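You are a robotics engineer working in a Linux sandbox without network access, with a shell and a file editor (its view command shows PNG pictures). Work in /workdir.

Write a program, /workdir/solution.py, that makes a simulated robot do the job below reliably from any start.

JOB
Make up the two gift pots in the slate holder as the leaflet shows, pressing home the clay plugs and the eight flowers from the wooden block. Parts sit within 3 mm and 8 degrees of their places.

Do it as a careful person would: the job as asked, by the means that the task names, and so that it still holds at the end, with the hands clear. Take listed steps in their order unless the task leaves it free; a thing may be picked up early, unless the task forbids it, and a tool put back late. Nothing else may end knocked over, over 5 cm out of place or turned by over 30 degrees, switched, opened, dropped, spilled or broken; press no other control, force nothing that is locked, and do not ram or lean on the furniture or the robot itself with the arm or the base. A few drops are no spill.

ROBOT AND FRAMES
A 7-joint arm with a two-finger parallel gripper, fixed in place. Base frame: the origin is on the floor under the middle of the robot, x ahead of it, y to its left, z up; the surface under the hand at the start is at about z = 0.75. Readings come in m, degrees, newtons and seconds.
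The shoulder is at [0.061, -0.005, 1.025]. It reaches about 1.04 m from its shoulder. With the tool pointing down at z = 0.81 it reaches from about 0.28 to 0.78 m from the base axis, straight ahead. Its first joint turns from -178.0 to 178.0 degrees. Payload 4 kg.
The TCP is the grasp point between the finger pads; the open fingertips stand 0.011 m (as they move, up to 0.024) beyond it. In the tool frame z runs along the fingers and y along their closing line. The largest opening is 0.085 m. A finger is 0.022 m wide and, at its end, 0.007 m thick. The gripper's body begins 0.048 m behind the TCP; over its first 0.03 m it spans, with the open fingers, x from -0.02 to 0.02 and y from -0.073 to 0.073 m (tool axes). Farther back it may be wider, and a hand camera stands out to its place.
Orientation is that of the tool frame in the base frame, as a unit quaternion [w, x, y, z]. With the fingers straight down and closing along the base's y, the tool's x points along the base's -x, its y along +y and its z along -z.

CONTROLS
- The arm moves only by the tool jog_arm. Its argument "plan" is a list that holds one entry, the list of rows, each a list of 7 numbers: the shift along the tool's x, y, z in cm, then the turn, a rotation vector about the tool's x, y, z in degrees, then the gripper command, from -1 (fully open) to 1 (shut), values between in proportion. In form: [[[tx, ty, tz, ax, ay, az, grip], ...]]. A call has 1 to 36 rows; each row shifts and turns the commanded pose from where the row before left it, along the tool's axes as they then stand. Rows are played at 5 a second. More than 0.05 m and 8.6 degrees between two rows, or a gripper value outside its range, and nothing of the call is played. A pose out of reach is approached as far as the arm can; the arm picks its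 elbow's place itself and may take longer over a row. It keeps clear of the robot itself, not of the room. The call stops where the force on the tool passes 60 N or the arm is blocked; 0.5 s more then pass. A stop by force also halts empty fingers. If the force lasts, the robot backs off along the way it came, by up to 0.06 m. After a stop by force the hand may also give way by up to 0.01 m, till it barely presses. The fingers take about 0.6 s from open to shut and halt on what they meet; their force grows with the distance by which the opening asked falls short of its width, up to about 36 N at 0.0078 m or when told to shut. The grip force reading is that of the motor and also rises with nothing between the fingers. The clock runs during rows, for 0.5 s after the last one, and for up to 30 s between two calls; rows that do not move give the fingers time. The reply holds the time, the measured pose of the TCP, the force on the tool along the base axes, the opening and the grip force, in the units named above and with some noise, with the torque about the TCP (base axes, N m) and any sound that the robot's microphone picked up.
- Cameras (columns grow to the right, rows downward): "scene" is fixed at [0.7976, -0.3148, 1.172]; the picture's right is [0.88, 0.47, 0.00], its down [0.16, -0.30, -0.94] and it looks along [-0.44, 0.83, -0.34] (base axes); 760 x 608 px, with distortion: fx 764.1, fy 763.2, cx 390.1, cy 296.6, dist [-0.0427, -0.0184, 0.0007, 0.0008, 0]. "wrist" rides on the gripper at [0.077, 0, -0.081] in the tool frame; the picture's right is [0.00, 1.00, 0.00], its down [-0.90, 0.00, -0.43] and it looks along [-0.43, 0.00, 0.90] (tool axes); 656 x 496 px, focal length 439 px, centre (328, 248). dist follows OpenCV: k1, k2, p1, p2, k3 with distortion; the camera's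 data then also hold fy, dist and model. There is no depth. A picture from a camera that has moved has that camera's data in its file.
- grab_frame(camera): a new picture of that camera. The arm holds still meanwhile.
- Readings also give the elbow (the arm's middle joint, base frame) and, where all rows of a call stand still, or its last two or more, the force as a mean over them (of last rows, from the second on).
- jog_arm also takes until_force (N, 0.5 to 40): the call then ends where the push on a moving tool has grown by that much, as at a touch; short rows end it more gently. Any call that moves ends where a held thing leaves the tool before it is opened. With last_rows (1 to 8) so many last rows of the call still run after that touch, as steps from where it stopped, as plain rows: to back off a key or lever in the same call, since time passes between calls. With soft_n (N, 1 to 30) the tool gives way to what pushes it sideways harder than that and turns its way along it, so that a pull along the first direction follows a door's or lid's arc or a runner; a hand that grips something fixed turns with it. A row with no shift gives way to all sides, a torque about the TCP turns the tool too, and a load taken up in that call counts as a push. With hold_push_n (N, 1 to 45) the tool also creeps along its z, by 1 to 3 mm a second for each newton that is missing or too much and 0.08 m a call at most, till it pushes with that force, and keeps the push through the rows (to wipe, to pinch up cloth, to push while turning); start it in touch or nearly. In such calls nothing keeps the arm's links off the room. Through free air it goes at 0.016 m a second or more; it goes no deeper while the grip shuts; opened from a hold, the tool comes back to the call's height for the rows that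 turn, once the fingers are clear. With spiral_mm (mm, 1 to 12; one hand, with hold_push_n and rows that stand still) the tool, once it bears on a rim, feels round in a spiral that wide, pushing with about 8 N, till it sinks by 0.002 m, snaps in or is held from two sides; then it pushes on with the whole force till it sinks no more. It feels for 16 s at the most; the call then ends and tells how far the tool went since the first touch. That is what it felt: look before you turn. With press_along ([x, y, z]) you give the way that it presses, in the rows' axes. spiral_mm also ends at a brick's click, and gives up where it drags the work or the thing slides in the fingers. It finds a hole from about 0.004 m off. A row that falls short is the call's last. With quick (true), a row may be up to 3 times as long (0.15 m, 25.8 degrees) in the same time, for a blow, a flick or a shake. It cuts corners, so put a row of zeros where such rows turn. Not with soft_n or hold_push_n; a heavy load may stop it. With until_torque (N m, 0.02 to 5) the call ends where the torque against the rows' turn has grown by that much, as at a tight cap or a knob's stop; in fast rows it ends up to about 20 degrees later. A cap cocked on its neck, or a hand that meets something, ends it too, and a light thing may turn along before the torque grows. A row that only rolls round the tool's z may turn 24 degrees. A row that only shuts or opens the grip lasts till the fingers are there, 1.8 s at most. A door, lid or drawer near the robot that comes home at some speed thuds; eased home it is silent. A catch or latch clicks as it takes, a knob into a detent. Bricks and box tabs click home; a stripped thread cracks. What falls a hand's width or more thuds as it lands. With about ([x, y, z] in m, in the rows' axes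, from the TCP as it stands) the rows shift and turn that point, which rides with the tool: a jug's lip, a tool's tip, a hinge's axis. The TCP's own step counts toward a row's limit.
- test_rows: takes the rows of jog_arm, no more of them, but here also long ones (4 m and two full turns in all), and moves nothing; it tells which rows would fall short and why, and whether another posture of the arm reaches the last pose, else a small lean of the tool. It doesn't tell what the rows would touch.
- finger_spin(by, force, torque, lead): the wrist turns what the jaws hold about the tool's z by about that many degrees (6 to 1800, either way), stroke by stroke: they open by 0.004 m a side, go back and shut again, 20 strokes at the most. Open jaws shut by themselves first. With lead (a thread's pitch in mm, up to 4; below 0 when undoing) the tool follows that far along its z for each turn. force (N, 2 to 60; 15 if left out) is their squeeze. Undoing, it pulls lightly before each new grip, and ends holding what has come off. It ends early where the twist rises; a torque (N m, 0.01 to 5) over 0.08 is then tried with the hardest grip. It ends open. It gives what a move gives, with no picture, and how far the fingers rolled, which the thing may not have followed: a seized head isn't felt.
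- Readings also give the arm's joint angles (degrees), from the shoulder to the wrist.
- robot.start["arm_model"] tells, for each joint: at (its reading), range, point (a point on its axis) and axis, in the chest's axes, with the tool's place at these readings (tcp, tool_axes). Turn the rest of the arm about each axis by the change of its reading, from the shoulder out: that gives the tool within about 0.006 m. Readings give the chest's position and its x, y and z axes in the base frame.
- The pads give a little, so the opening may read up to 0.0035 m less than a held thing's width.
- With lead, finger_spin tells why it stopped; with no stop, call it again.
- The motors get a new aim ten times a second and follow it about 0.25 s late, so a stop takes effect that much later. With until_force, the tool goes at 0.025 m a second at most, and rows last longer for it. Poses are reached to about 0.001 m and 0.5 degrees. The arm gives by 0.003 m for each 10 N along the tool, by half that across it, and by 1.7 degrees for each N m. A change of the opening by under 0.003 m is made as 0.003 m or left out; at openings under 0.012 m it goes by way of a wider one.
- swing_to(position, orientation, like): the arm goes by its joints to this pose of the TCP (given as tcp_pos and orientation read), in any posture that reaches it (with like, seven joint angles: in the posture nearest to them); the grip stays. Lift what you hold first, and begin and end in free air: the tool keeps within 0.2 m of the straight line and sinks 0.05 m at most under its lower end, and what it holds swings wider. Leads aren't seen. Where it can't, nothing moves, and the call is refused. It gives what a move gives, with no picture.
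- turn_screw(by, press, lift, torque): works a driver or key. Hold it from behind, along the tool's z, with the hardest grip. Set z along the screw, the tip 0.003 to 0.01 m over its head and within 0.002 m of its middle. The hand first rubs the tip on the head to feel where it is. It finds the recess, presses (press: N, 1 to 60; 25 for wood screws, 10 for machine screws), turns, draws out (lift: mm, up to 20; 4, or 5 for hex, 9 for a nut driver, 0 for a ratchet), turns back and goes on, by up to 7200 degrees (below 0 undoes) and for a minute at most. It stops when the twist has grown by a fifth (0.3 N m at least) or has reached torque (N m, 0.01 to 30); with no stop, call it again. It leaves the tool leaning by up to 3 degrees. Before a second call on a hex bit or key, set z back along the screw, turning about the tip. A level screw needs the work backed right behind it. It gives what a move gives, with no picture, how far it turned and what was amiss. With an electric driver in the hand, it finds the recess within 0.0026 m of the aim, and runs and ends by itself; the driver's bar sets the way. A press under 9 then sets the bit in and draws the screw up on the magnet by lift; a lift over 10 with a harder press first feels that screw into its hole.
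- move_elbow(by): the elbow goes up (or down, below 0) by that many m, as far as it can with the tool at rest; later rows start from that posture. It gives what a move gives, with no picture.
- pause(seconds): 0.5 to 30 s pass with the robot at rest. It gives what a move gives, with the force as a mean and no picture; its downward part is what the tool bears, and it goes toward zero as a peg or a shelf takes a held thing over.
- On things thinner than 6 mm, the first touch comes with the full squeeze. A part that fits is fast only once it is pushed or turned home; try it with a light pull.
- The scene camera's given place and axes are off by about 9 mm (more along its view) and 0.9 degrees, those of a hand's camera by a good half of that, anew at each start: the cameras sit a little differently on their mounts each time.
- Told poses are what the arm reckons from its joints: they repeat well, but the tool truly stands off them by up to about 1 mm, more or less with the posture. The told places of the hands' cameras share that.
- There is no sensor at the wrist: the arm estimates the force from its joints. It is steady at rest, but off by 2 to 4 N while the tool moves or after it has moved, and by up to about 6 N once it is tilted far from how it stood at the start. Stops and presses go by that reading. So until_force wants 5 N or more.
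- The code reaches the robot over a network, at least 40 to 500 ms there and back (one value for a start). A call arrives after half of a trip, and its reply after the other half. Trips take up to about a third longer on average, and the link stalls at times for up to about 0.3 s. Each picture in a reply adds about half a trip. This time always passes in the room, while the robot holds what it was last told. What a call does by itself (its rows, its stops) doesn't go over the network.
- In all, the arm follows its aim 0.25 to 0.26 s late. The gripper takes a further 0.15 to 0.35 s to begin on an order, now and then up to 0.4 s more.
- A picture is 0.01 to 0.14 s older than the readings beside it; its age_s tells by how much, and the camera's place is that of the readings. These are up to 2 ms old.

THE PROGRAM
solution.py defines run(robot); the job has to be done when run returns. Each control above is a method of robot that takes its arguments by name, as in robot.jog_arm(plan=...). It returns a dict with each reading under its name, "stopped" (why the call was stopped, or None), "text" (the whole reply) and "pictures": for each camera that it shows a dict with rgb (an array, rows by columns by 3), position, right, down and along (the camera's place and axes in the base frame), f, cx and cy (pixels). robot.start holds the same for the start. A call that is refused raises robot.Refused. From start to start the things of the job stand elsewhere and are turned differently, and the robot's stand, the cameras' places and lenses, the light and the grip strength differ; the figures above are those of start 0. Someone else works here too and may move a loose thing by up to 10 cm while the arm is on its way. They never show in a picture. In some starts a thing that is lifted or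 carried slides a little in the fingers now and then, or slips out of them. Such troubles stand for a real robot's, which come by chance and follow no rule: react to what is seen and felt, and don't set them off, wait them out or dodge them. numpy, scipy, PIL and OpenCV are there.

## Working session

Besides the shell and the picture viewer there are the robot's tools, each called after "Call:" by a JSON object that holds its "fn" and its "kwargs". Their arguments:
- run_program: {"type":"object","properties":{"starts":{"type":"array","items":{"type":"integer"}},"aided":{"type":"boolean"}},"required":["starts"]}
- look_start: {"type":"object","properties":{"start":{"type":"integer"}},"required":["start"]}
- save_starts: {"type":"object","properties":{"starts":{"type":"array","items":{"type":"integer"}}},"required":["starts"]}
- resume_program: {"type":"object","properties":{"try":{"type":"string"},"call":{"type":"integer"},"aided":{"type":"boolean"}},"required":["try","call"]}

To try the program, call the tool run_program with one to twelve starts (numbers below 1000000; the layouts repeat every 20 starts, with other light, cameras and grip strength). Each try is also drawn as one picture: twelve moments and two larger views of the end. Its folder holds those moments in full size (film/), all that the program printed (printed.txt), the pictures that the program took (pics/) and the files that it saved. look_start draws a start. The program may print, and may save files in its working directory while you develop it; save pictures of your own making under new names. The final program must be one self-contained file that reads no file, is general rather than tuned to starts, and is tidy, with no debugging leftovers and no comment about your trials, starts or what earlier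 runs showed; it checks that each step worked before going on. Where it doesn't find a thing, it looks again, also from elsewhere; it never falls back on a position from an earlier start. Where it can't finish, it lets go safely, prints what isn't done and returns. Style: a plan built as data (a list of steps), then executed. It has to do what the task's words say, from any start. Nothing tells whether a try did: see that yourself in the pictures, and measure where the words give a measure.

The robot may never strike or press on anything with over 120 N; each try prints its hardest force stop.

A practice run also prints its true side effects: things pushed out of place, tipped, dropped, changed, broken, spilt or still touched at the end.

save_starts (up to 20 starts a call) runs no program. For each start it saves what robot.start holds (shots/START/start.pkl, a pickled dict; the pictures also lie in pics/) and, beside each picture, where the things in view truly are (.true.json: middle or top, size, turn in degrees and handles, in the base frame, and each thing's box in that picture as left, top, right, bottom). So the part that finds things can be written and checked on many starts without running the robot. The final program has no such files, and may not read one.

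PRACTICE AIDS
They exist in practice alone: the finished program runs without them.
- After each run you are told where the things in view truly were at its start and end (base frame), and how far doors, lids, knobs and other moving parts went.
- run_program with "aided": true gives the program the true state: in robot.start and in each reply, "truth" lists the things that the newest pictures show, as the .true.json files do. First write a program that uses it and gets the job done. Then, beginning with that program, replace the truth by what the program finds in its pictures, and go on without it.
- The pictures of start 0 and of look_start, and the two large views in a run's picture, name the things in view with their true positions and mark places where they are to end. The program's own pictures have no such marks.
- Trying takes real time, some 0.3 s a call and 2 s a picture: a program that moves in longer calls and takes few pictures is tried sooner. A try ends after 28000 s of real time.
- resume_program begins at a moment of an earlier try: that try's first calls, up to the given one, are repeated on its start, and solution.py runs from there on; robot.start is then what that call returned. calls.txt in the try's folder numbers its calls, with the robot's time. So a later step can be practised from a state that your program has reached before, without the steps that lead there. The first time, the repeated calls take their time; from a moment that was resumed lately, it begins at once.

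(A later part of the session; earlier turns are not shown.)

```bash
cd /workdir && cat src/e_job.py
```

```text
# ---------------------------------------------------------------- the work

HEADINGS = range(0, 360, 15)
SAFE_GAP = 0.012  # the room that the hand likes to have round it
RELEASE = 0.012  # how far the fingers open to let go
CUP_TILTS = {tilt: tilt / 8 for tilt in (0, 12, 20, 28, 36, 44, 52)}  # of the hand on an upright pot or plug, with their costs
FLOWER_TILTS = {tilt: abs(tilt) / 4 for tilt in (0, 8, 15, -15, -25)}


def likest(options, T):
    """Of (tool pose, cost) pairs, the pose that is turned most like T."""
    return min((S for S, _ in options), key=lambda S: norm(S[:3, :3] - T[:3, :3]))


def placings(hold, foot, yaws):
    """Tool poses that stand a part, held like this, upright on a point and turned to each yaw."""
    return [pose(foot, turn("z", yaw)) @ inverse(hold) for yaw in yaws]


def can_stand(hold):
    """Whether a part, held like this, can be stood up with the hand clear of the board."""
    return apply(inverse(hold), np.vstack(HAND_BOXES))[:, 2].min() > 0.025


class Worker:
    """Carries out the steps of the plan."""

    def __init__(self, robot):
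        self.robot, self.arm, self.bench = robot, Arm(robot), Bench()
        self.held, self.hold = None, None  # the part in the fingers, and its pose in the tool frame

    # ---- getting about

    def cheapest(self, options, width, without=None, standoff=0.0, sequel=None):
        """Of (tool pose, cost) pairs the cheapest within reach, with its cost.

        Lack of room for the hand adds to the cost, and so does what sequel(pose) gives for the move that is to follow.
        """
        obstacles = self.bench.obstacles(without) if self.bench.poses else np.zeros((0, 3))
        priced = [(T, cost + abs(roll_of(T)) / 200 + abs(roll_of(T) - roll_of(self.arm.at)) / 200) for T, cost in options]
        choice, least = None, np.inf
        for T, cost in sorted(priced, key=lambda option: option[1]):
            if cost < least and within_reach(T) and within_reach(raised(T, standoff)):
                gap = np.clip(clearance(T, width, obstacles), 0, SAFE_GAP)
                cost += 2.5 * (SAFE_GAP - gap) / (gap + 0.001)
                cost += sequel(T) if sequel and cost < least else 0
                choice, least = (T, cost) if cost < least else (choice, least)
        return choice, least

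    def choose(self, options, width, without=None, standoff=0.0, sequel=None):
        choice, _ = self.cheapest(options, width, without, standoff, sequel)
        if choice is None:
            raise Setback("out of reach")
        debug("choose", choice[:3, 3], "roll", roll_of(choice), "lean", 180 - tilt_of(choice), "gap", clearance(choice, width, self.bench.obstacles(without)) if self.bench.poses else 1, "cost", _)  #DBG
        return choice

    def travel(self, goal):
        """Up, across and down, with the hand and its load clear of all that stands near the way."""
        arm = self.arm
        load = [apply(self.hold, self.held.shape.body)] if self.held else []
        points = np.vstack(finger_boxes(arm.width) + HAND_BOXES + load)
        hang = max(-(points @ T[2, :3]).min() for T in (arm.at, goal))
        z = self.bench.highest_between(arm.at[:3, 3], goal[:3, 3]) + hang + 0.02
        start, end = (drawn_in(at_height(T, max(z, T[2, 3]))) for T in (arm.at, goal))
        arm.move(start, start, end, end, end, goal)
        if not arm.met_something() and not alike(arm.at, goal, 0.04):
            arm.move(drawn_in(at_height(arm.at, max(z + 0.05, arm.at[2, 3]))))
            arm.swing_to(drawn_in(raised(end, 0.05)))
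            arm.move(end, end, goal)
        self.check_grip()
        if arm.met_something():
            raise Setback("the arm was stopped on its way")
        if not alike(arm.at, goal, 0.004):
            arm.move(goal)

    def vantage(self, eyes, target):
        """A tool pose that puts the camera at one of the eyes, the first preferred, with the target well in view."""
        options = []
        for rank, eye in enumerate(eyes):
            for heading in HEADINGS:
                R = hand_down(heading, 25)
                sight = (R @ TOLD_MOUNT[:3, :3]).T @ (target - eye)
                options.append((pose(eye - R @ TOLD_MOUNT[:3, 3], R), rank + 4 * max(0, sight[1] / sight[2] - 0.15)))
        return self.choose(options, OPEN)

    def above(self, spot, height):
        """A tool pose for looking down on a spot, from as nearly overhead as the arm can."""
        out = np.r_[spot[:2] - SHOULDER[:2], 0]
        eyes = [SHOULDER + unit(out) * r for r in np.linspace(norm(out), 0.5, 6)]
        return self.vantage([np.r_[eye[:2], BOARD_TOP + height] for eye in eyes], np.r_[spot[:2], BOARD_TOP])

    def look_from(self, tool):
        self.travel(tool)
        return self.look()

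    def look(self):
        """A picture in which the part in the fingers has been checked, and then blanked out."""
        view = self.arm.look()
        self.check_grip()
        if not self.held:
            return view
        if self.held in FLOWERS: debug_hold(self, self.hold)  #DBG
        if self.held not in FLOWERS:
            self.check_hold(view)
        return view.without([apply(view.tool @ self.hold, hull) for hull in self.held.shape.hulls])

    def seek(self, part):
        """Look for a part where it was last, then from places all over the board."""
        bench = self.bench
        last = [bench.poses[part][:3, 3]] if part in bench.poses else []
        lookouts = apply(bench.board, grid((-0.18, -0.36, 0.05, 0.27), (-0.06, 0.1), [0]))
        for spot in last + sorted(lookouts, key=lambda p: norm(p - last[0]) if last else 0):
            if bench.find(part, [self.look_from(self.above(spot, 0.48 if self.held else 0.4))]):
                return
        raise Setback(f"the {part.name} is not to be seen")

    def approach(self, part, options, width, standoff, without=None, sequel=None):
        """Look at a part from over the best of the tool poses that options() gives, following it if it has moved.

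        Gives that tool pose, brought up to date.
        """
        for _ in range(4):
            goal = self.choose(options(), width, without, standoff, sequel)
            if self.bench.confirm(part, self.look_from(raised(goal, standoff))):
                return likest(options(), goal)
            self.seek(HOLDER if part in self.bench.seated else part)
        raise Setback(f"the {part.name} does not stay in sight")

    # ---- the first look round

    def survey(self):
        """Find the board and all that stands on it. The scene camera points roughly at the work."""
        arm, bench = self.arm, self.bench
        scene = self.robot.start["pictures"]["scene"]
        eye, along = np.array(scene["position"]), np.array(scene["along"])
        ahead = bearing(eye + along * (0.9 - eye[2]) / along[2] - SHOULDER)
        arm.calibrate()
        arm.move(at_height(arm.at, 1.16))
        views = []
        for offset in (-25, 0, 25, 50, -50):
            tool = self.above(SHOULDER + turn("z", ahead + offset) @ [0.55, 0, 0], 0.55)
            arm.swing_to(tool)
            views.append(self.look_from(tool))
            if len(views) >= 3 and bench.find_board(views):
                break
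        else:
            raise Setback("the board is not to be seen")
        parts = (HOLDER, BLOCK, BLUE_POT, GREEN_PLUG, BROWN_PLUG, WHITE_POT)
        for part in [part for part in parts if not bench.find(part, views)]:
            self.seek(part)

    def true_up_camera(self):
        """A thing must seem to be in the same place with the hand turned either way: adjust the camera's mount so."""
        arm, bench = self.arm, self.bench
        part = min((HOLDER, BLOCK), key=lambda part: abs(norm((bench.poses[part][:3, 3] - SHOULDER)[:2]) - 0.45))
        out = (bench.poses[part][:3, 3] - SHOULDER) * [1, 1, 0]
        spot = np.r_[SHOULDER[:2] + unit(out[:2]) * np.clip(norm(out), 0.35, 0.64), 0.96]
        places, slopes = [], []
        for side in (90, -90):
            view = self.look_from(pose(spot, hand_down(bearing(out) + side)))
            if not bench.confirm(part, view):
                self.seek(part)
                raise Setback(f"the {part.name} has moved")
            places.append(middle(part.shape, bench.poses[part]))
            slopes.append(np.cross(view.tool[:3, :2].T, places[-1] - view.tool[:3, 3]).T[:2])
        error = np.r_[np.degrees(np.linalg.solve(slopes[0] - slopes[1], (places[1] - places[0])[:2])), 0]
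        debug("true up", error)  #DBG
        if norm(error) > 2:
            raise Setback(f"the {part.name} has moved")
        arm.mount = pose(rotation=turn(error, norm(error))) @ arm.mount

    def count_flowers(self):
        self.survey_rack()
        if any(self.bench.has_lost(flower) for flower in FLOWERS):
            raise Setback("not all flowers are to be seen")

    def survey_rack(self):
        for _ in range(3):
            view = self.look_from(self.above(self.bench.poses[BLOCK][:3, 3], 0.4))
            if self.bench.confirm(BLOCK, view):
                return self.bench.read_rack(view)
            self.seek(BLOCK)
        raise Setback("the flower block does not stay in sight")

    def face_holder(self):
        """The holder's front is the side with the lettering; left and right are as seen from there."""
        bench, seen = self.bench, []
        for sideways in (0, 0.1, -0.1):
            for _ in range(2):
                holder = bench.poses[HOLDER] = bench.poses[HOLDER] @ pose(rotation=turn("z", 180))
                eyes = apply(holder, [(sideways, -0.042 - slope * h, h) for slope in (0.48, 0.38) for h in (0.4, 0.32, 0.25)])
                view = self.look_from(self.vantage(eyes, holder[:3, 3]))
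                if not bench.confirm(HOLDER, view):
                    self.seek(HOLDER)
                    continue
                seen.append((bench.poses[HOLDER], lettering(view, bench.poses[HOLDER])))
                debug("lettering", seen[-1][1])  #DBG
                if seen[-1][1] > 0.25:
                    return
        raise Setback("the holder's lettering is not to be seen")

    # ---- taking and letting go

    def grasps(self, part, T):
        """Tool poses that take a part at pose T by its waist, with their costs."""
        waist, axis, options = apply(T, part.waist * UP), T[:3, 2], []
        depth = 0.01 if part in FLOWERS else 0.013 if part.shape is POT else 0.005
        if tilt_of(T) < 20:
            tilts = FLOWER_TILTS if part in FLOWERS else CUP_TILTS
            return [(holding(waist, hand_down(heading, tilt), part.width, depth), cost)
                    for heading in HEADINGS for tilt, cost in tilts.items()]
        for heading, tilt in grid(bearing(axis) + np.array([0, 180]), span(24 if part in FLOWERS else 48, 4)):
            if part in FLOWERS:
                grasp = holding(waist, hand_down(heading, tilt), part.width, depth)
                lowest = apply(grasp, np.vstack(finger_boxes(part.width)))[:, 2].min()
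                options.append((raised(grasp, max(0, waist[2] - part.shape.radius - lowest)), abs(tilt) / 4))
                continue
            grasp = holding(apply(T, 0.046 * UP), hand_down(heading, tilt), part.width, 0.012)
            options.append((grasp, abs(tilt) / 30 + (0 if can_stand(inverse(grasp) @ T) else 15)))
        return options

    def grips(self, part):
        return abs(self.arm.width - part.width) < 0.0035

    def close_on(self, part, T, grasp):
        """Go down to the grasp and shut the fingers on the part at pose T."""
        arm = self.arm
        arm.move(backed(grasp, 0.05))
        if arm.feel_toward(grasp, 8) > 0.005:
            raise Setback(f"something is in the way to the {part.name}")
        arm.squeeze(part.width, fully=part not in FLOWERS)
        if not self.grips(part):
            raise Setback(f"the fingers did not get the {part.name}")
        self.held, self.hold = part, inverse(arm.at) @ T
        self.hold[1, 3] -= apply(self.hold, part.waist * UP)[1]

    def pick(self, part, sequel):
        """Take a loose part, standing or lying, after a fresh look at it. sequel(hold) prices what is to follow."""
        arm, bench, opening = self.arm, self.bench, min(part.width + 0.022, OPEN)
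        arm.open_to(opening)
        grasp = self.approach(part, lambda: self.grasps(part, bench.poses[part]), opening, 0.07, part,
                              lambda grasp: sequel(inverse(grasp) @ bench.poses[part]))
        self.close_on(part, bench.poses[part], grasp)
        del bench.poses[part]
        arm.move(raised(arm.at, 0.02), step=0.01)

    def check_grip(self):
        """If the held part has gone, note where it may have landed."""
        part = self.held
        if part and not self.grips(part):
            self.bench.poses[part], self.held = pose([*self.arm.at[:2, 3], BOARD_TOP]), None
            raise Setback(f"the {part.name} slipped out of the fingers")

    def check_hold(self, view):
        """See whether a pot or plug has slid in the fingers."""
        shape, T = self.held.shape, view.tool @ self.hold
        slides = grid(span(0.006, 0.001), [0], span(0.012, 0.001)) @ view.tool[:3, :3].T
        slid, _ = best_near(shape, T, slides, span(12, 3), [view], 3, view.tool[:3, 1], coarse=True)
        (seen, score), = best([fit(shape, T, [view], LOOSE), fit(shape, slid, [view], LOOSE, (10, 6, 4, 3, 2))], 1)
        debug_fit(self.bench, self.held, seen, score, view)  #DBG
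        debug_hold(self, inverse(view.tool) @ seen)  #DBG
        if score > SURE and (norm(seen[:3, 3] - T[:3, 3]) > 0.0025 or angle(seen[:3, 2], T[:3, 2]) > 2):
            self.hold = inverse(view.tool) @ seen

    def let_go(self):
        """Open the fingers and lift them clear. Gives the pose at which the part was left."""
        arm, T = self.arm, self.arm.at @ self.hold
        arm.open_to(self.held.width + RELEASE)
        self.held = None
        arm.move(raised(arm.at, 0.07), step=0.02)
        return T

    def set_aside(self):
        """Put the held part on a free spot of the board: upright if the hand can do that, else lying as it is."""
        arm, bench, part, upright = self.arm, self.bench, self.held, can_stand(self.hold)

        def over_origin():
            R = (arm.at @ self.hold)[:3, :3]
            R = aligning(R[:, 2], UP) @ R if upright else R
            body = part.shape.body @ R.T
            return pose(-np.r_[body[:, :2].mean(axis=0), body[:, 2].min()], R) @ inverse(self.hold)

        spots = apply(bench.board, grid(span(0.28, 0.04), span(0.12, 0.03), [BOARD.height]))
        room = cdist(spots[:, :2], np.vstack(bench.bodies())[:, :2]).min(axis=1)
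        out = norm((spots - SHOULDER)[:, :2], axis=1)
        costs = 4 * norm(spots - arm.at[:3, 3], axis=1) + 60 * np.maximum(0, 0.08 - room) + 20 * np.maximum(0, out - 0.55)
        turns = [pose(rotation=turn("z", heading)) @ over_origin() for heading in HEADINGS]
        options = [(pose(spot) @ T, cost) for spot, cost in zip(spots[room > 0.045], costs[room > 0.045]) for T in turns]
< truncated lines 291-321 >
... return home

    # ---- pots and plugs

    def put_in(self, part, side):
        """Set a pot into a socket, or a plug into the pot there with one hole to the front."""
        arm, bench = self.arm, self.bench

        def seatings(hold):
            yaws = yaw_of(bench.poses[HOLDER]) + np.array((0, 120, 240) if part.shape is PLUG else HEADINGS)
            return [(T, 0) for T in placings(hold, bench.seat(part, side) + 0.004 * UP, yaws)]

        def can_be_seated(hold):
            return any(within_reach(T) and within_reach(raised(T, 0.09)) for T, _ in seatings(hold))

        for _ in range(4):
            if not self.held:
                self.pick(part, lambda hold: 0 if tilt_of(bench.poses[part]) > 20 or can_be_seated(hold) else 50)
            if tilt_of(arm.at @ self.hold) < 40 and can_be_seated(self.hold):
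                break
            self.set_aside()
        else:
            raise Setback(f"the {part.name} cannot be held so as to go in")
        goal = self.approach(HOLDER, lambda: seatings(self.hold), part.width + RELEASE, 0.08)
        arm.move(raised(goal, 0.05))
        if arm.feel_toward(raised(goal, -0.008), 6) > 0.016:
            raise Setback(f"the {part.name} does not go in")
        arm.move(at_height(goal, arm.at[2, 3]))
        bench.poses[part] = pose(bench.seat(part, side), turn("z", yaw_of(self.let_go())))
        bench.seated[part] = side
        if not self.sits_right(part, self.look()):
            del bench.seated[part]
            raise Setback(f"the {part.name} does not sit right")

    def sits_right(self, part, view):
        bench = self.bench
        if not bench.confirm(part, view, 0.006):
            return False
        off = bench.poses[part][:3, 3] - bench.seat(part, bench.seated[part])
        skew = bench.skew(part) if part.shape is PLUG else 0
        debug("sits", part.name, off * 1000, skew)  #DBG
        return norm(off[:2]) < 0.003 and abs(off[2]) < 0.005 and abs(skew) < 4

    def press_plug(self, plug):
        if not self.press_from_above(plug, lambda: apply(self.bench.poses[plug], HOLES["middle"]), 32, plug):
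            raise Setback(f"the {plug.name} did not go home")
        self.sits_right(plug, self.look())  #DBG

    # ---- flowers

    def draw_flower(self, flower, sequel):
        """Draw a flower of this kind out of the block, holding it by its head."""
        arm, bench, opening = self.arm, self.bench, flower.width + 0.02
        hole = next(hole for hole in bench.rack if bench.rack[hole] is flower)
        arm.open_to(opening)
        grasp = self.approach(BLOCK, lambda: self.grasps(flower, bench.in_rack(hole)), opening, 0.09, hole,
                              lambda grasp: sequel(inverse(grasp) @ bench.in_rack(hole)))
        del bench.rack[hole]
        self.close_on(flower, bench.in_rack(hole), grasp)
        arm.move(raised(arm.at, 0.028), step=0.007)
        self.look()  #DBG

    def fetch(self, flower, sequel):
        """Take a flower of this kind: one that has fallen, or else one from the block."""
        bench = self.bench
        if bench.has_lost(flower):
            self.survey_rack()
        if bench.has_lost(flower):
            self.seek(flower)
            self.pick(flower, lambda hold: 0)
        else:
            bench.poses.pop(flower, None)
            self.draw_flower(flower, sequel)

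    def swivel_stem(self, sequel):
        """Swivel a flower that was picked up lying between the fingers, by bearing its stem's end against the board's edge."""
        arm, bench, flower, hold = self.arm, self.bench, self.held, self.hold
        bend = np.degrees(np.arctan2(-hold[0, 2], -hold[2, 2]))
        holds = {tilt: turned(hold, apply(hold, flower.waist * UP), turn("y", -bend - tilt)) for tilt in FLOWER_TILTS}
        tilt = min(holds, key=lambda tilt: FLOWER_TILTS[tilt] + sequel(holds[tilt]))

        def starts():
            ways = [(spot, hand_down(bearing(out * bend), slant * np.sign(bend) - bend), slant)
                    for spot, out in bench.board_edges() for slant in (25, 32, 39, 46)]
            return [(pose(spot + 0.0035 * UP - R @ hold[:3, 3], R), slant / 10) for spot, R, slant in ways]

        def arc(start):
            axis, slant = start[:3, 1], bend + np.degrees(np.arcsin(start[2, 0]))
            tip, head = apply(start @ hold, [0 * UP, flower.waist * UP])
            return [turned(turned(start, head, turn(axis, s * (bend + tilt))), tip, turn(axis, -s * slant))
                    for s in np.linspace(0, 1, 7)]

        def price(start):
            stretch = 30 * max(0, norm((start[:3, 3] - SHOULDER)[:2]) - 0.55)
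            return 5 * norm(start[:3, 3] - arm.at[:3, 3]) + stretch + self.cheapest([(arc(start)[-1], 0)], flower.width)[1]

        chosen = self.choose(starts(), flower.width, None, 0.05, price)
        bench.refit_board(self.look_from(self.above(chosen[:3, 3], 0.3)))
        start = min((T for T, _ in starts()), key=lambda T: norm(T - chosen))
        off_edge = pose(0.01 * np.sign(bend) * np.cross(start[:3, 1], UP)) @ start
        debug("swivel", bend, tilt, start[:3, 3], off_edge[:3, 3], arc(start)[-1][:3, 3], 180 - tilt_of(start))  #DBG
        self.travel(raised(off_edge, 0.02))
        if not arm.move(off_edge):
            raise Setback("the board's edge is out of reach")
        arm.move(*arc(start), step=0.004)
        self.note_stem_end(apply(start, hold[:3, 3]), arm.at)
        arm.move(raised(arm.at, 0.02))

    def note_stem_end(self, point, tool):
        """With the tool at this pose the held flower's stem is known to run from its head toward the point."""
        T = tool @ self.hold
        head = middle(self.held.shape, T)
        debug_hold(self, inverse(tool) @ turned(T, head, aligning(T[:3, 2], head - point)))  #DBG
        self.hold = inverse(tool) @ turned(T, head, aligning(T[:3, 2], head - point))

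    def sight_stem(self, near):
        """Hold the flower before the bare board, near this tool pose, and see where its stem ends."""
        bench, flower = self.bench, self.held
        near = pose([*near[:2, 3], 1.0], aligning(near[:3, 2], -UP) @ near[:3, :3])
        things = np.vstack(bench.bodies())
        options = []
        for shift in disc(0.15, 0.025):
            T = pose(shift) @ near
            eye, tip = (T @ self.arm.mount)[:3, 3], (T @ self.hold)[:3, 3]
            ray = unit(tip - eye)
            behind = apply(inverse(bench.board), eye + ray * (BOARD_TOP - eye[2]) / ray[2])
            room = min(norm(np.cross(things - eye, ray), axis=1).min(), (BOARD.size / 2 - np.abs(behind))[:2].min())
            options.append((T, 5 * norm(shift) + 100 * max(0, 0.04 - room)))
        view = self.look_from(self.choose(options, flower.width))
        tip, head = apply(view.tool @ self.hold, [0 * UP, flower.waist * UP])
        pixel = stem_tip(view, head, tip)
        if pixel is None:
            raise Setback(f"the stem of the {flower.name} is not to be seen")
        eye, ray = view.camera[:3, 3], view.ray(pixel)
        far = (head - eye) @ ray + np.sqrt(max(0, flower.waist ** 2 - norm(np.cross(head - eye, ray)) ** 2))
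        self.note_stem_end(eye + far * ray, view.tool)

    def plantings(self, hold, plug, hole):
        """Tool poses that have a stem, held like this, home in its hole."""
        foot = self.bench.in_plug(plug, hole)[:3, 3]
        outward = yaw_of(self.bench.poses[plug]) + bearing(HOLES[hole])
        stem = hand_down(outward) @ hold[:3, 2]
        upright = turn(np.cross(stem, UP), max(0, angle(stem, UP) - 1.5)) @ hand_down(outward)
        return [(pose(foot - R @ hold[:3, 3], R), 0) for R in (turn("z", heading) @ upright for heading in HEADINGS)]

    def aim(self, plug, hole):
        """Bring the held flower's stem over its hole by sight. Gives the tool pose at which it is home."""
        bench, flower, width = self.bench, self.held, self.held.width + RELEASE / 2
        for _ in range(3):
            self.sight_stem(self.choose(self.plantings(self.hold, plug, hole), width, plug, 0.06))
            home = self.approach(plug, lambda: self.plantings(self.hold, plug, hole), width, 0.06, plug)
            self.arm.move(raised(home, PLANTED_DEPTH + 0.008), step=0.015)
            view = self.look()
            if not bench.stem_strays(flower, view.tool @ self.hold, view):
                break
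        if not bench.confirm(plug, view, 0.003):
            raise Setback(f"the {plug.name} has moved")
        error = bench.in_plug(plug, hole)[:3, 3] - (view.tool @ self.hold)[:3, 3]
        debug("aim", error * 1000)  #DBG
        return pose(error) @ view.tool

    def insert(self, plug, hole):
        """Feel the held flower's stem into its hole. True if it also went home."""
        arm, bench, flower = self.arm, self.bench, self.held
        home, snaps = self.aim(plug, hole), arm.snaps
        arm.move(raised(home, PLANTED_DEPTH + 0.006))
        for _ in range(4):
            before = arm.at[2, 3]
            left = arm.feel_toward(raised(home, 0.001), 5, step=0.0015)
            if left < 0.002 or arm.snaps > snaps or before - arm.at[2, 3] < 0.0006:
                break
        if left > 0.008 and arm.snaps == snaps and self.grips(flower):
            short = PLANTED_DEPTH - 0.001 - (arm.at[2, 3] - home[2, 3])
            debug("short", short * 1000)  #DBG
            self.hold = inverse(arm.at) @ raised(arm.at @ self.hold, short if short > -0.009 else 0)
            raise Setback(f"the {flower.name} does not go in")
        fast = self.grips(flower) and self.press(home, snaps, 22)
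        debug("depth", (home[2, 3] - arm.at[2, 3] + PLANTED_DEPTH) * 1000, "snap", arm.snaps - snaps)  #DBG
        if not fast and self.grips(flower) and bench.stem_strays(flower, arm.at @ self.hold, arm.look()):
            raise Setback(f"the stem of the {flower.name} has missed its hole")
        return fast

    def plant(self, flower, plug, hole):
        """Set a flower into its hole, see that it stands there, and press it home."""
        bench, fast = self.bench, False

        def price(hold):
            return self.cheapest(self.plantings(hold, plug, hole), flower.width + RELEASE / 2, plug, 0.07)[1]

        if (plug, hole) not in bench.planted:
            if not self.held:
                self.fetch(flower, price)
            if abs(self.hold[0, 2]) > 0.7:
                self.swivel_stem(price)
            fast = self.insert(plug, hole)
            self.let_go()
            share = bench.has_colour(flower, bench.in_plug(plug, hole), [self.look()])
            debug("head", share)  #DBG
            if share < 0.3:
                raise Setback(f"the {flower.name} does not stand in its hole")
            bench.planted[plug, hole] = flower
        if not fast and not self.press_from_above(
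                plug, lambda: apply(bench.in_plug(plug, hole), flower.shape.height * UP), 20, (plug, hole)):
            del bench.planted[plug, hole]
            raise Setback(f"the {flower.name} did not go home")

    def square_up(self, plug):
        """Planting can nudge a pot round in its socket. If it has, turn it back by its middle flower."""
        arm, bench, place = self.arm, self.bench, (plug, "middle")
        flower = bench.planted[place]
        opening = flower.width + 0.02

        def grasps():
            return self.grasps(flower, bench.in_plug(*place))

        for leeway in (3, 4, 5):
            arm.open_to(opening)
            self.approach(HOLDER, grasps, opening, 0.06, place)
            view = self.look()
            if not bench.confirm(plug, view):
                raise Setback(f"the {plug.name} is not to be seen")
            bench.turn_to_holes(plug, view)
            debug("skew", bench.skew(plug))  #DBG
            if abs(bench.skew(plug)) < leeway:
                return
            self.close_on(flower, bench.in_plug(*place), likest(grasps(), arm.at))
            arm.move(turned(arm.at, bench.poses[plug][:3, 3], turn("z", -bench.skew(plug))))
            self.let_go()
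        raise Setback(f"the {plug.name} stays askew")

    # ---- after a setback, and at the end

    def recover(self):
        """Come up clear of everything, with the fingers open unless they hold a part."""
        arm = self.arm
        if not self.held and arm.width < OPEN - 0.025:
            arm.open_to(arm.width + 0.02)
        arm.move(at_height(arm.at, max(arm.at[2, 3], 0.95)), step=0.02)

    def finish(self):
        """Put down what is still held, and lift the hand away."""
        self.recover()
        if self.held:
            self.set_aside()
        self.arm.open_to(OPEN)
        self.arm.move(at_height(self.arm.at, max(self.arm.at[2, 3], 1.05)))
        self.look_from(self.above(self.bench.poses[HOLDER][:3, 3], 0.4))  #DBG


# ---------------------------------------------------------------- the plan

OUTER_HOLES = ("front", "back left", "back right")
PLAN = [
    ("look over the bench", Worker.survey, ()),
    ("true up the camera", Worker.true_up_camera, ()),
    ("count the flowers", Worker.count_flowers, ()),
    ("find the holder's front", Worker.face_holder, ()),
    ("white pot into the left socket", Worker.put_in, (WHITE_POT, "left")),
    ("blue pot into the right socket", Worker.put_in, (BLUE_POT, "right")),
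    ("green plug into the white pot", Worker.put_in, (GREEN_PLUG, "left")),
    ("press the green plug home", Worker.press_plug, (GREEN_PLUG,)),
    ("brown plug into the blue pot", Worker.put_in, (BROWN_PLUG, "right")),
    ("press the brown plug home", Worker.press_plug, (BROWN_PLUG,)),
    *[(f"bunny tail into the green plug, {hole}", Worker.plant, (BUNNY_TAIL, GREEN_PLUG, hole)) for hole in OUTER_HOLES],
    *[(f"statice into the brown plug, {hole}", Worker.plant, (STATICE, BROWN_PLUG, hole)) for hole in OUTER_HOLES],
    ("cotton boll into the green plug, middle", Worker.plant, (COTTON_BOLL, GREEN_PLUG, "middle")),
    ("straw flower into the brown plug, middle", Worker.plant, (STRAW_FLOWER, BROWN_PLUG, "middle")),
    ("see that the white pot faces the front", Worker.square_up, (GREEN_PLUG,)),
    ("see that the blue pot faces the front", Worker.square_up, (BROWN_PLUG,)),
]
TRIES = 6


def carry_out(worker, name, action, arguments):
    for _ in range(TRIES):
        try:
            debug("=====", name); debug_state(worker, name)  #DBG
            worker.arm.raise_elbow()
            action(worker, *arguments)
            return True
        except (Setback, worker.robot.Refused) as setback:
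            print(f"{name}: {setback}")
            debug("SETBACK", setback)  #DBG
            with suppress(worker.robot.Refused):
                worker.recover()
    return False


def run(robot):
    worker, steps = Worker(robot), list(PLAN)
    while steps and carry_out(worker, *steps[0]):
        steps.pop(0)
    carry_out(worker, "clear the hand", Worker.finish, ())
    print("Not done: " + "; ".join(name for name, *_ in steps) if steps else "Both gift pots are made up.")
```

```bash
cd /workdir && cat end_check.py && ls runs/032_start101 && cat runs/032_start101/printed.txt && grep -n "" runs/032_start101/debug.txt | sed -n '1,400p' | grep -v "^.*fit " | cut -c1-220 | tail -n 150
```

```text
import sys,glob,pickle,numpy as np
def load(d):
    L=[]
    with open(d+'/views.pkl','rb') as f:
        while True:
            try: L.append(pickle.load(f))
            except EOFError: break
    return L
def judge(tr):
    H=[t for t in tr if t['name'].startswith('slate')]
    if not H: return 'no holder'
    H=H[0]; a=np.radians(H['yaw']); R=np.array([[np.cos(a),np.sin(a),0],[-np.sin(a),np.cos(a),0],[0,0,1]])
    outer=[15*np.array([np.cos(b),np.sin(b)]) for b in np.radians([-90,30,150])]
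    want={'white':[(-52,0,796)],'blue':[(52,0,796)],'green':[(-52,0,802)],'brown':[(52,0,802)],
      'wired bunny':[(-52+x,y,854) for x,y in outer],'wired statice':[(52+x,y,851) for x,y in outer],'wired cotton':[(-52,0,869)],'wired straw':[(52,0,868)]}
    out=[]
    for k,ps in want.items():
        got=[(R@(np.subtract(t['centre'],[*H['centre'][:2],0])*1000),t) for t in tr if t['name'].startswith(k)]
        for p in ps:
            if not got: out.append(k+' unseen'); continue
            q,t=min(got,key=lambda g:np.linalg.norm(g[0]-p)); e=q-p
            s='%s %.1f'%(k.split()[-1][:3],np.hypot(*e[:2]))
            if abs(e[2])>0.5: s+=' Z%+.0f'%e[2]
            if t.get('tilt',0)>0: s+=' T%d'%t['tilt']
            if k in('green','brown'): s+=' %+d°'%((t['yaw']-H['yaw']+60)%120-60)
            out.append(s)
    return ' | '.join(out)
if __name__=='__main__':
  for d in sorted(sum([glob.glob(f'runs/{a}_*') for a in sys.argv[1:]],[])):
    print(d[5:],judge(load(d)[-1][3]))
calls.txt
debug.txt
film
film.png
pics
printed.txt
solution.py
states.txt
views.pkl
Both gift pots are made up.
239:149   jog 313 [300.5 416.6 895.3] F [-2.2 -0.9 6.8] w 13.7 g 20 J3 2.1 J7 2.5
240:150   jog 315 [299.9 416.2 895.1] F [-0.4 0.4 6.2] w 13.7 g 19.4 J3 2.4 J7 1.8
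241:151   jog 316 [299.7 415.6 894.3] F [-0.8 0.1 8.6] w 13.7 g 19.4 J3 2.4 J7 1.8 heard: snap
242:151 depth 13.5 snap 1
243:152   jog 318 [299.7 415.4 894.4] F [0 0.2 -0.6] w 24.7 g 0.1 J3 2.3 J7 1.9
244:153   jog 320 [299.4 414.7 959.2] F [2.6 -0.7 -1.7] w 24.7 g 0 J3 2 J7 1.5
245:154 head 1
246:154 ===== bunny tail into the green plug, back left
247:155   jog 322 [299.4 414.7 959.1] F [2.6 -0.7 -1.6] w 32.9 g 0 J3 2 J7 1.5
248:155 choose [0.5264 0.3281 0.84  ] roll -5.13 lean 0.000115 gap 0.0213 cost 0.683
249:156   jog 325 [526.7 328.  929.6] F [-1.3 0.3 0.2] w 32.9 g 0 J3 11.5 J7 0.6
250:157   direct 0.88 searched 0.76
252:158   jog 327 [525.7 328.3 889.9] F [0.1 -1.2 0.4] w 32.9 g 0 J3 11.1 J7 0.4
253:159   jog 330 [525.9 328.6 840.5] F [1.8 0.8 1] w 32.9 g 0.1 J3 10.2 J7 1.2
254:160   jog 332 [525.9 328.6 840.5] F [1.8 0.7 1.1] w 13.2 g 18.7 J3 10.2 J7 1.2
255:161   jog 334 [525.6 328.1 868.6] F [1.7 0.7 -2.1] w 13.2 g 18.6 J3 10.4 J7 0.9
256:162 hold bunny tail [0.1 -0.1 76.5] change [0 0 0] 0.000115 truth in hand [0.2 0.2 39.6] mine [0.1 -0 40] tilt 1
257:162 choose [0.3219 0.4279 0.8928] roll -27.2 lean 0.000115 gap 0.0104 cost 0.602
258:162 choose [0.2719 0.4779 1.    ] roll -34.7 lean 0.000115 gap 0.102 cost 0.677
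259:163   jog 339 [ 272.9  478.3 1001.1] F [1.2 -1.5 -0.2] w 13.2 g 18.7 J3 8.4 J7 -31.1
260:164 hold bunny tail [0.1 -0.1 76.5] change [0 0 0] 0.000115 truth in hand [0.1 0.5 40.1] mine [0.1 -0 40] tilt 1
261:164 tip [325.3 244.4] [2.6 0.8] gain 32.2 level 0.407
262:164 hold bunny tail [-0.2 0.8 76.5] change [-0.3 0.9 -0] 0.926 truth in hand [0.1 0.5 40.1] mine [-0 0.3 40] tilt 1
263:164 choose [0.3217 0.4288 0.8928] roll -27.3 lean 0.000115 gap 0.0101 cost 0.594
264:165   jog 342 [322.6 429.3 952.4] F [1.9 -0.6 -0.9] w 13.2 g 18.8 J3 8.3 J7 -23
265:166 hold bunny tail [-0.2 0.8 76.5] change [0 0 0] 0.000115 truth in hand [0.2 0.5 39.4] mine [-0 0.3 40] tilt 1
266:166   direct 0.924 searched 0.924
268:167   jog 344 [321.9 429.4 915.7] F [1 0.5 0.7] w 13.7 g 19.3 J3 9.9 J7 -22.8
269:168 hold bunny tail [-0.2 0.8 76.5] change [0 0 0] 0.000115 truth in hand [-0 0.3 39.7] mine [-0 0.3 40] tilt 1
270:168 strays -0.517 1 0.789
271:168   direct 0.891 searched 0.891
273:168 aim [  0.3  -0.7 -23. ]
274:169   jog 345 [322.2 428.7 913.2] F [0.5 0.5 1.4] w 13.7 g 19.3 J3 9.9 J7 -22.7
275:170   jog 349 [322.3 429.2 895.1] F [-0.6 -0.9 3.7] w 13.7 g 19.5 J3 9.8 J7 -23
276:171   jog 350 [323.1 429.5 894.9] F [-0.3 0.2 5.4] w 13.7 g 19.5 J3 9.5 J7 -22.5
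277:172   jog 351 [322.4 429.4 894.7] F [0.6 -0.1 6.6] w 13.7 g 19.3 J3 9.6 J7 -22.8
278:173   jog 353 [322.2 429.6 894.6] F [0.8 -0.2 7.9] w 13.7 g 19 J3 9.6 J7 -22.8
279:174   jog 354 [322.7 429.3 893.8] F [0.8 0.5 10] w 13.7 g 19.1 J3 9.5 J7 -22.4 heard: snap
280:174 depth 13.3 snap 1
281:175   jog 356 [322.7 429.2 893.9] F [1.2 0.6 -0.4] w 24.7 g 0.1 J3 9.4 J7 -22.3
282:176   jog 358 [321.9 428.7 957.4] F [2.1 -0.3 -3] w 24.7 g 0 J3 9.6 J7 -23.4
283:177 head 1
284:177 ===== bunny tail into the green plug, back right
285:178   jog 360 [321.8 428.7 957.2] F [2 -0.4 -2.9] w 32.9 g 0 J3 9.6 J7 -23.4
286:178 choose [0.4573 0.2557 0.84  ] roll -17.8 lean 0.000115 gap 0.0236 cost 4.59
287:179   jog 365 [456.8 256.  929.9] F [3.6 -1.2 0.9] w 32.9 g 0.1 J3 14.5 J7 -10.7
288:180   direct 0.888 searched 0.56
290:181   jog 366 [457.4 254.9 889.8] F [1.7 0.2 0.9] w 32.9 g 0 J3 15.2 J7 -9
291:182   jog 370 [456.9 254.4 840.3] F [0.6 0 0.9] w 32.9 g 0 J3 13.8 J7 -7.9
292:183   jog 372 [457.1 255.7 840.3] F [0.5 1.8 1.7] w 13.7 g 18.9 J3 13.8 J7 -8
293:184   jog 374 [457.1 255.2 868.9] F [0.9 -1.3 -1.6] w 13.2 g 18.5 J3 14.3 J7 -8.8
294:185 hold bunny tail [0.4 0 76.3] change [0 0 0] 0.000115 truth in hand [0.9 0.4 39.9] mine [0.3 0 39.8] tilt 1
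295:185 choose [0.3228 0.4018 0.8925] roll 63.1 lean 0.000115 gap 0.00465 cost 3.97
296:185 choose [0.3728 0.4018 1.    ] roll 67.8 lean 0.000115 gap 0.095 cost 1.02
297:186   jog 379 [372.3 401.6 999.6] F [1.8 -1 1.4] w 13.2 g 18.1 J3 -10.9 J7 63.5
298:187 hold bunny tail [0.4 0 76.3] change [0 0 0] 0.000115 truth in hand [-0.1 0.8 39.6] mine [0.3 0 39.8] tilt 0
299:187 tip [325.7 243.9] [0.3 2.2] gain 28.5 level 0.357
300:187 hold bunny tail [-0.5 0.1 76.3] change [-0.9 0.1 -0] 0.83 truth in hand [-0.1 0.8 39.6] mine [-0 0 39.8] tilt 0
301:187 choose [0.3222 0.4025 0.8925] roll 63 lean 0.000115 gap 0.00376 cost 4.66
302:188   jog 382 [322.6 401.7 952.8] F [1.1 -0.2 -0.1] w 13.2 g 18 J3 -10 J7 59.2
303:189 hold bunny tail [-0.5 0.1 76.3] change [0 0 0] 0.000115 truth in hand [-0 0.5 39.8] mine [-0 0 39.8] tilt 0
304:189   direct 0.907 searched 0.906
306:190   jog 384 [321.7 402.9 915.6] F [2.1 -0.1 3.1] w 13.7 g 19.3 J3 -9.5 J7 57
307:191 hold bunny tail [-0.5 0.1 76.3] change [0 0 0] 0.000115 truth in hand [0 0.2 39.6] mine [-0 0 39.8] tilt 1
308:191 strays -0.607 -1 0.898
309:191   direct 0.895 searched 0.897
311:191 aim [  0.2  -0.6 -22.6]
312:192   jog 386 [321.5 402.8 913.9] F [1 -0.6 1.3] w 13.7 g 19 J3 -9.5 J7 57
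313:193   jog 389 [322.  403.3 895.2] F [0.7 -1.4 2.5] w 13.7 g 18.8 J3 -9.5 J7 56.7
314:194   jog 390 [321.8 403.2 895.1] F [1.7 -0.5 4.2] w 13.7 g 18.6 J3 -9.5 J7 56.6
315:195   jog 392 [321.5 403.6 894.8] F [1.8 -2.4 7.1] w 13.7 g 19.2 J3 -9.4 J7 56.3
316:196   jog 393 [321.8 403.9 893.8] F [1.5 -2.6 7.6] w 13.7 g 18.8 J3 -9.5 J7 56.7 heard: snap
317:196 depth 13.9 snap 1
318:197   jog 395 [321.6 403.9 893.9] F [1.3 -2.4 0.2] w 25.2 g 0.1 J3 -9.6 J7 56.7
319:198   jog 397 [321.1 402.3 959.6] F [0.6 0.4 -1.2] w 24.7 g 0 J3 -10.6 J7 57.4
320:199 head 1
321:199 ===== statice into the brown plug, front
322:200   jog 399 [321.1 402.3 959.4] F [0.6 0.4 -1.3] w 35.3 g 0.1 J3 -10.6 J7 57.4
323:200 choose [0.5698 0.2866 0.8385] roll 0.654 lean 0.000115 gap 0.0161 cost 0.622
324:201   jog 403 [569.9 287.  928.7] F [1 -0.3 0.5] w 34.8 g 0.2 J3 13 J7 7
325:202   direct 0.9 searched 0.9
327:203   jog 405 [570.  286.2 888.5] F [2.5 0.5 0.7] w 34.8 g 0.2 J3 12.5 J7 6.9
328:204   jog 408 [569.9 286.6 838.4] F [1.8 0.4 1] w 34.8 g 0.2 J3 11.6 J7 7.9
329:205   jog 410 [570.1 286.5 838.9] F [1.9 0.5 1.1] w 15.1 g 18.8 J3 11.6 J7 7.9
330:206   jog 412 [569.9 286.4 867.1] F [-0.9 0.5 0.2] w 15.1 g 18.7 J3 11.7 J7 7.4
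331:207 hold statice sprig [-0.4 0 74.9] change [0 0 0] 0.000115 truth in hand [0.1 -0.5 41.1] mine [-0.2 0 40.9] tilt 1
332:207 choose [0.3247 0.2984 0.8909] roll -3.3 lean 0.000115 gap 0.0445 cost 0.0378
333:207 choose [0.4497 0.3484 1.    ] roll 3.32 lean 0.000115 gap 0.143 cost 0.702
334:208   jog 416 [449.8 348.7 999.7] F [1.8 0.2 -0.7] w 15.1 g 18 J3 8.9 J7 6.9
335:209 hold statice sprig [-0.4 0 74.9] change [0 0 0] 0.000115 truth in hand [0.3 0 40.7] mine [-0.2 0 40.9] tilt 1
336:209 tip [325.7 247.7] [-0.8  2.3] gain 18.3 level 0.418
337:209 hold statice sprig [-1.4 -0.3 74.9] change [-0.9 -0.3 -0] 0.944 truth in hand [0.3 0 40.7] mine [-0.6 -0.1 40.9] tilt 1
338:209 choose [0.3256 0.2988 0.8909] roll -3.25 lean 0.000115 gap 0.0445 cost 0.0473
339:210   jog 419 [325.7 298.5 950.5] F [0.4 0.1 0.9] w 14.9 g 18.3 J3 6.3 J7 -0.7
340:211 hold statice sprig [-1.4 -0.3 74.9] change [0 0 0] 0.000115 truth in hand [-0 0.5 40.5] mine [-0.6 -0.1 40.9] tilt 1
341:211   direct 0.929 searched 0.93
343:212   jog 421 [326.1 299.  914.8] F [-0.1 0.4 0] w 15.1 g 19.4 J3 7.9 J7 0.9
344:213 hold statice sprig [-1.4 -0.3 74.9] change [0 0 0] 0.000115 truth in hand [-0.2 -0 40.8] mine [-0.6 -0.1 40.9] tilt 1
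345:213 strays -0.743 0 0.877
346:213   direct 0.913 searched 0.912
348:213 aim [ -0.7  -1.  -23.8]
349:214   jog 422 [325.9 298.8 910.8] F [1.1 -0.4 -0.5] w 15.1 g 19 J3 7.8 J7 1
350:215   jog 426 [326.1 299.2 893.5] F [-0.9 -1.5 2.2] w 15.1 g 19.7 J3 7.7 J7 0.5
351:216   jog 427 [326.3 298.3 893.5] F [-0.8 -0.4 3.7] w 15.1 g 19.4 J3 7.5 J7 1.2
352:217   jog 428 [326.2 298.7 893.3] F [-0.7 -0.9 5.6] w 15.1 g 19.3 J3 7.5 J7 1.1
353:218   jog 429 [326.  298.9 892.2] F [-0.1 -0.9 8.2] w 15.1 g 19.3 J3 7.5 J7 1.1 heard: snap
354:218 depth 13.4 snap 1
355:219   jog 432 [325.8 298.7 892.3] F [-0.2 -0.5 -0.6] w 27.6 g 0.1 J3 7.5 J7 1.1
356:220   jog 433 [325.6 299.  958.4] F [1.1 1 -1.3] w 27.6 g 0.1 J3 7.4 J7 -0.2
357:221 head 1
358:221 ===== statice into the brown plug, back left
359:222   jog 435 [325.5 298.7 958.4] F [0 1 -1.6] w 35.5 g 0.1 J3 7.5 J7 -0.3
360:222 choose [0.501  0.2144 0.8385] roll 4.07 lean 0.000115 gap 0.0324 cost 1.3
361:223   jog 439 [500.7 214.1 928.1] F [2.6 0.4 -1] w 35.5 g 0.1 J3 14 J7 11.7
362:224   direct 0.915 searched 0.683
364:225   jog 441 [501.  214.1 887.7] F [-0.6 0.9 1.4] w 35.5 g 0 J3 13.5 J7 11.7
365:226   jog 444 [500.8 214.  838.5] F [0.6 -1 1.2] w 35.5 g 0 J3 12.3 J7 12.5
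366:227   jog 446 [500.8 214.  838.8] F [0.5 -1 1.3] w 15.1 g 16.7 J3 12.3 J7 12.5
367:228   jog 448 [501.  214.5 866.6] F [0.6 -0.2 -1] w 14.9 g 17.1 J3 12.7 J7 11.8
368:229 hold statice sprig [0.4 -0.2 74.8] change [0 0 0] 0.000115 truth in hand [1.2 -0.1 41.6] mine [0.4 -0.1 40.8] tilt 2
369:229 choose [0.3019 0.3109 0.891 ] roll -81.9 lean 0.000115 gap 0.0105 cost 1.17
370:229 choose [0.2519 0.4109 1.    ] roll -94.8 lean 0.000115 gap 0.0909 cost 1.53
371:230   jog 453 [ 252.6  410.7 1002. ] F [2.2 -1.4 -0.1] w 14.9 g 16.1 J3 20 J7 -87
372:231 hold statice sprig [0.4 -0.2 74.8] change [0 0 0] 0.000115 truth in hand [0.2 -0.4 41] mine [0.4 -0.1 40.8] tilt 2
373:231 tip [325.1 245.7] [0.9 3.2] gain 32.1 level 0.468
374:231 hold statice sprig [-0.9 0.1 74.8] change [-1.3 0.3 -0] 1.27 truth in hand [0.2 -0.4 41] mine [-0.2 0 40.8] tilt 2
375:231 choose [0.3032 0.3105 0.891 ] roll -81.8 lean 0.000115 gap 0.00931 cost 1.13
376:232   jog 456 [303.6 311.  950.8] F [-1.5 0.6 0] w 14.9 g 16.4 J3 23.4 J7 -72.7
377:233 hold statice sprig [-0.9 0.1 74.8] change [0 0 0] 0.000115 truth in hand [0.4 -0.1 40.8] mine [-0.2 0 40.8] tilt 2
378:233   direct 0.955 searched 0.954
380:234   jog 458 [303.6 309.5 914. ] F [-1.4 1.5 0.7] w 14.9 g 16.2 J3 22.1 J7 -69.7
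381:235 hold statice sprig [-0.9 0.1 74.8] change [0 0 0] 0.000115 truth in hand [0.7 0.1 41] mine [-0.2 0 40.8] tilt 3
382:235 strays -0.00245 -2 0.524
383:235   direct 0.942 searched 0.942
385:235 aim [ -0.1   0.3 -22.9]
386:236   jog 460 [303.6 309.5 911.4] F [-1.1 2.1 0.7] w 14.9 g 15.9 J3 22 J7 -69.6
387:237   jog 463 [303.3 310.2 893.6] F [-1.2 0.3 1.2] w 14.9 g 16.9 J3 21.6 J7 -69.8 stopped in row 14: the force on the tool changed by as much as was asked; the commanded pose now lies on the row's line, as far along 
388:238   jog 465 [304.5 311.  893.1] F [-0.8 -0.5 2.4] w 14.9 g 16.6 J3 21.3 J7 -68.8
389:239   jog 466 [304.6 310.9 892.7] F [0 -0.5 3.3] w 14.9 g 16.8 J3 21.3 J7 -68.9
390:240   jog 467 [304.  309.8 892.3] F [-0.4 0.5 4.9] w 14.9 g 16.7 J3 21.4 J7 -69.1
391:241   jog 468 [304.2 310.5 891.5] F [0.1 0.1 7.6] w 14.9 g 17.1 J3 21.4 J7 -69.1
392:242   jog 470 [304.3 310.3 889.9] F [-0.1 1 7.7] w 14.9 g 16.4 J3 21.3 J7 -69.1
393:243   jog 471 [304.6 309.9 889.4] F [-0.4 2.5 9.4] w 14.9 g 16.3 J3 21.2 J7 -68.9
394:244   jog 472 [303.4 310.2 888.7] F [0.7 1.4 9.3] w 14.9 g 16.2 J3 21.1 J7 -68.7
395:245   jog 473 [303.8 310.1 887. ] F [-0.4 1.6 8.4] w 14.4 g 15.7 J3 21 J7 -68.5
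396:245 depth 18.3 snap 0
397:246 strays 0.000829 10 0.000829
398:247   jog 476 [304.2 310.3 887.1] F [-0.2 -0.4 -0.3] w 27.6 g 0 J3 21 J7 -68.6
399:248   jog 478 [303.1 309.  951.5] F [1.2 0.1 -2.8] w 27.6 g 0 J3 22 J7 -71.7
400:249 head 1
```

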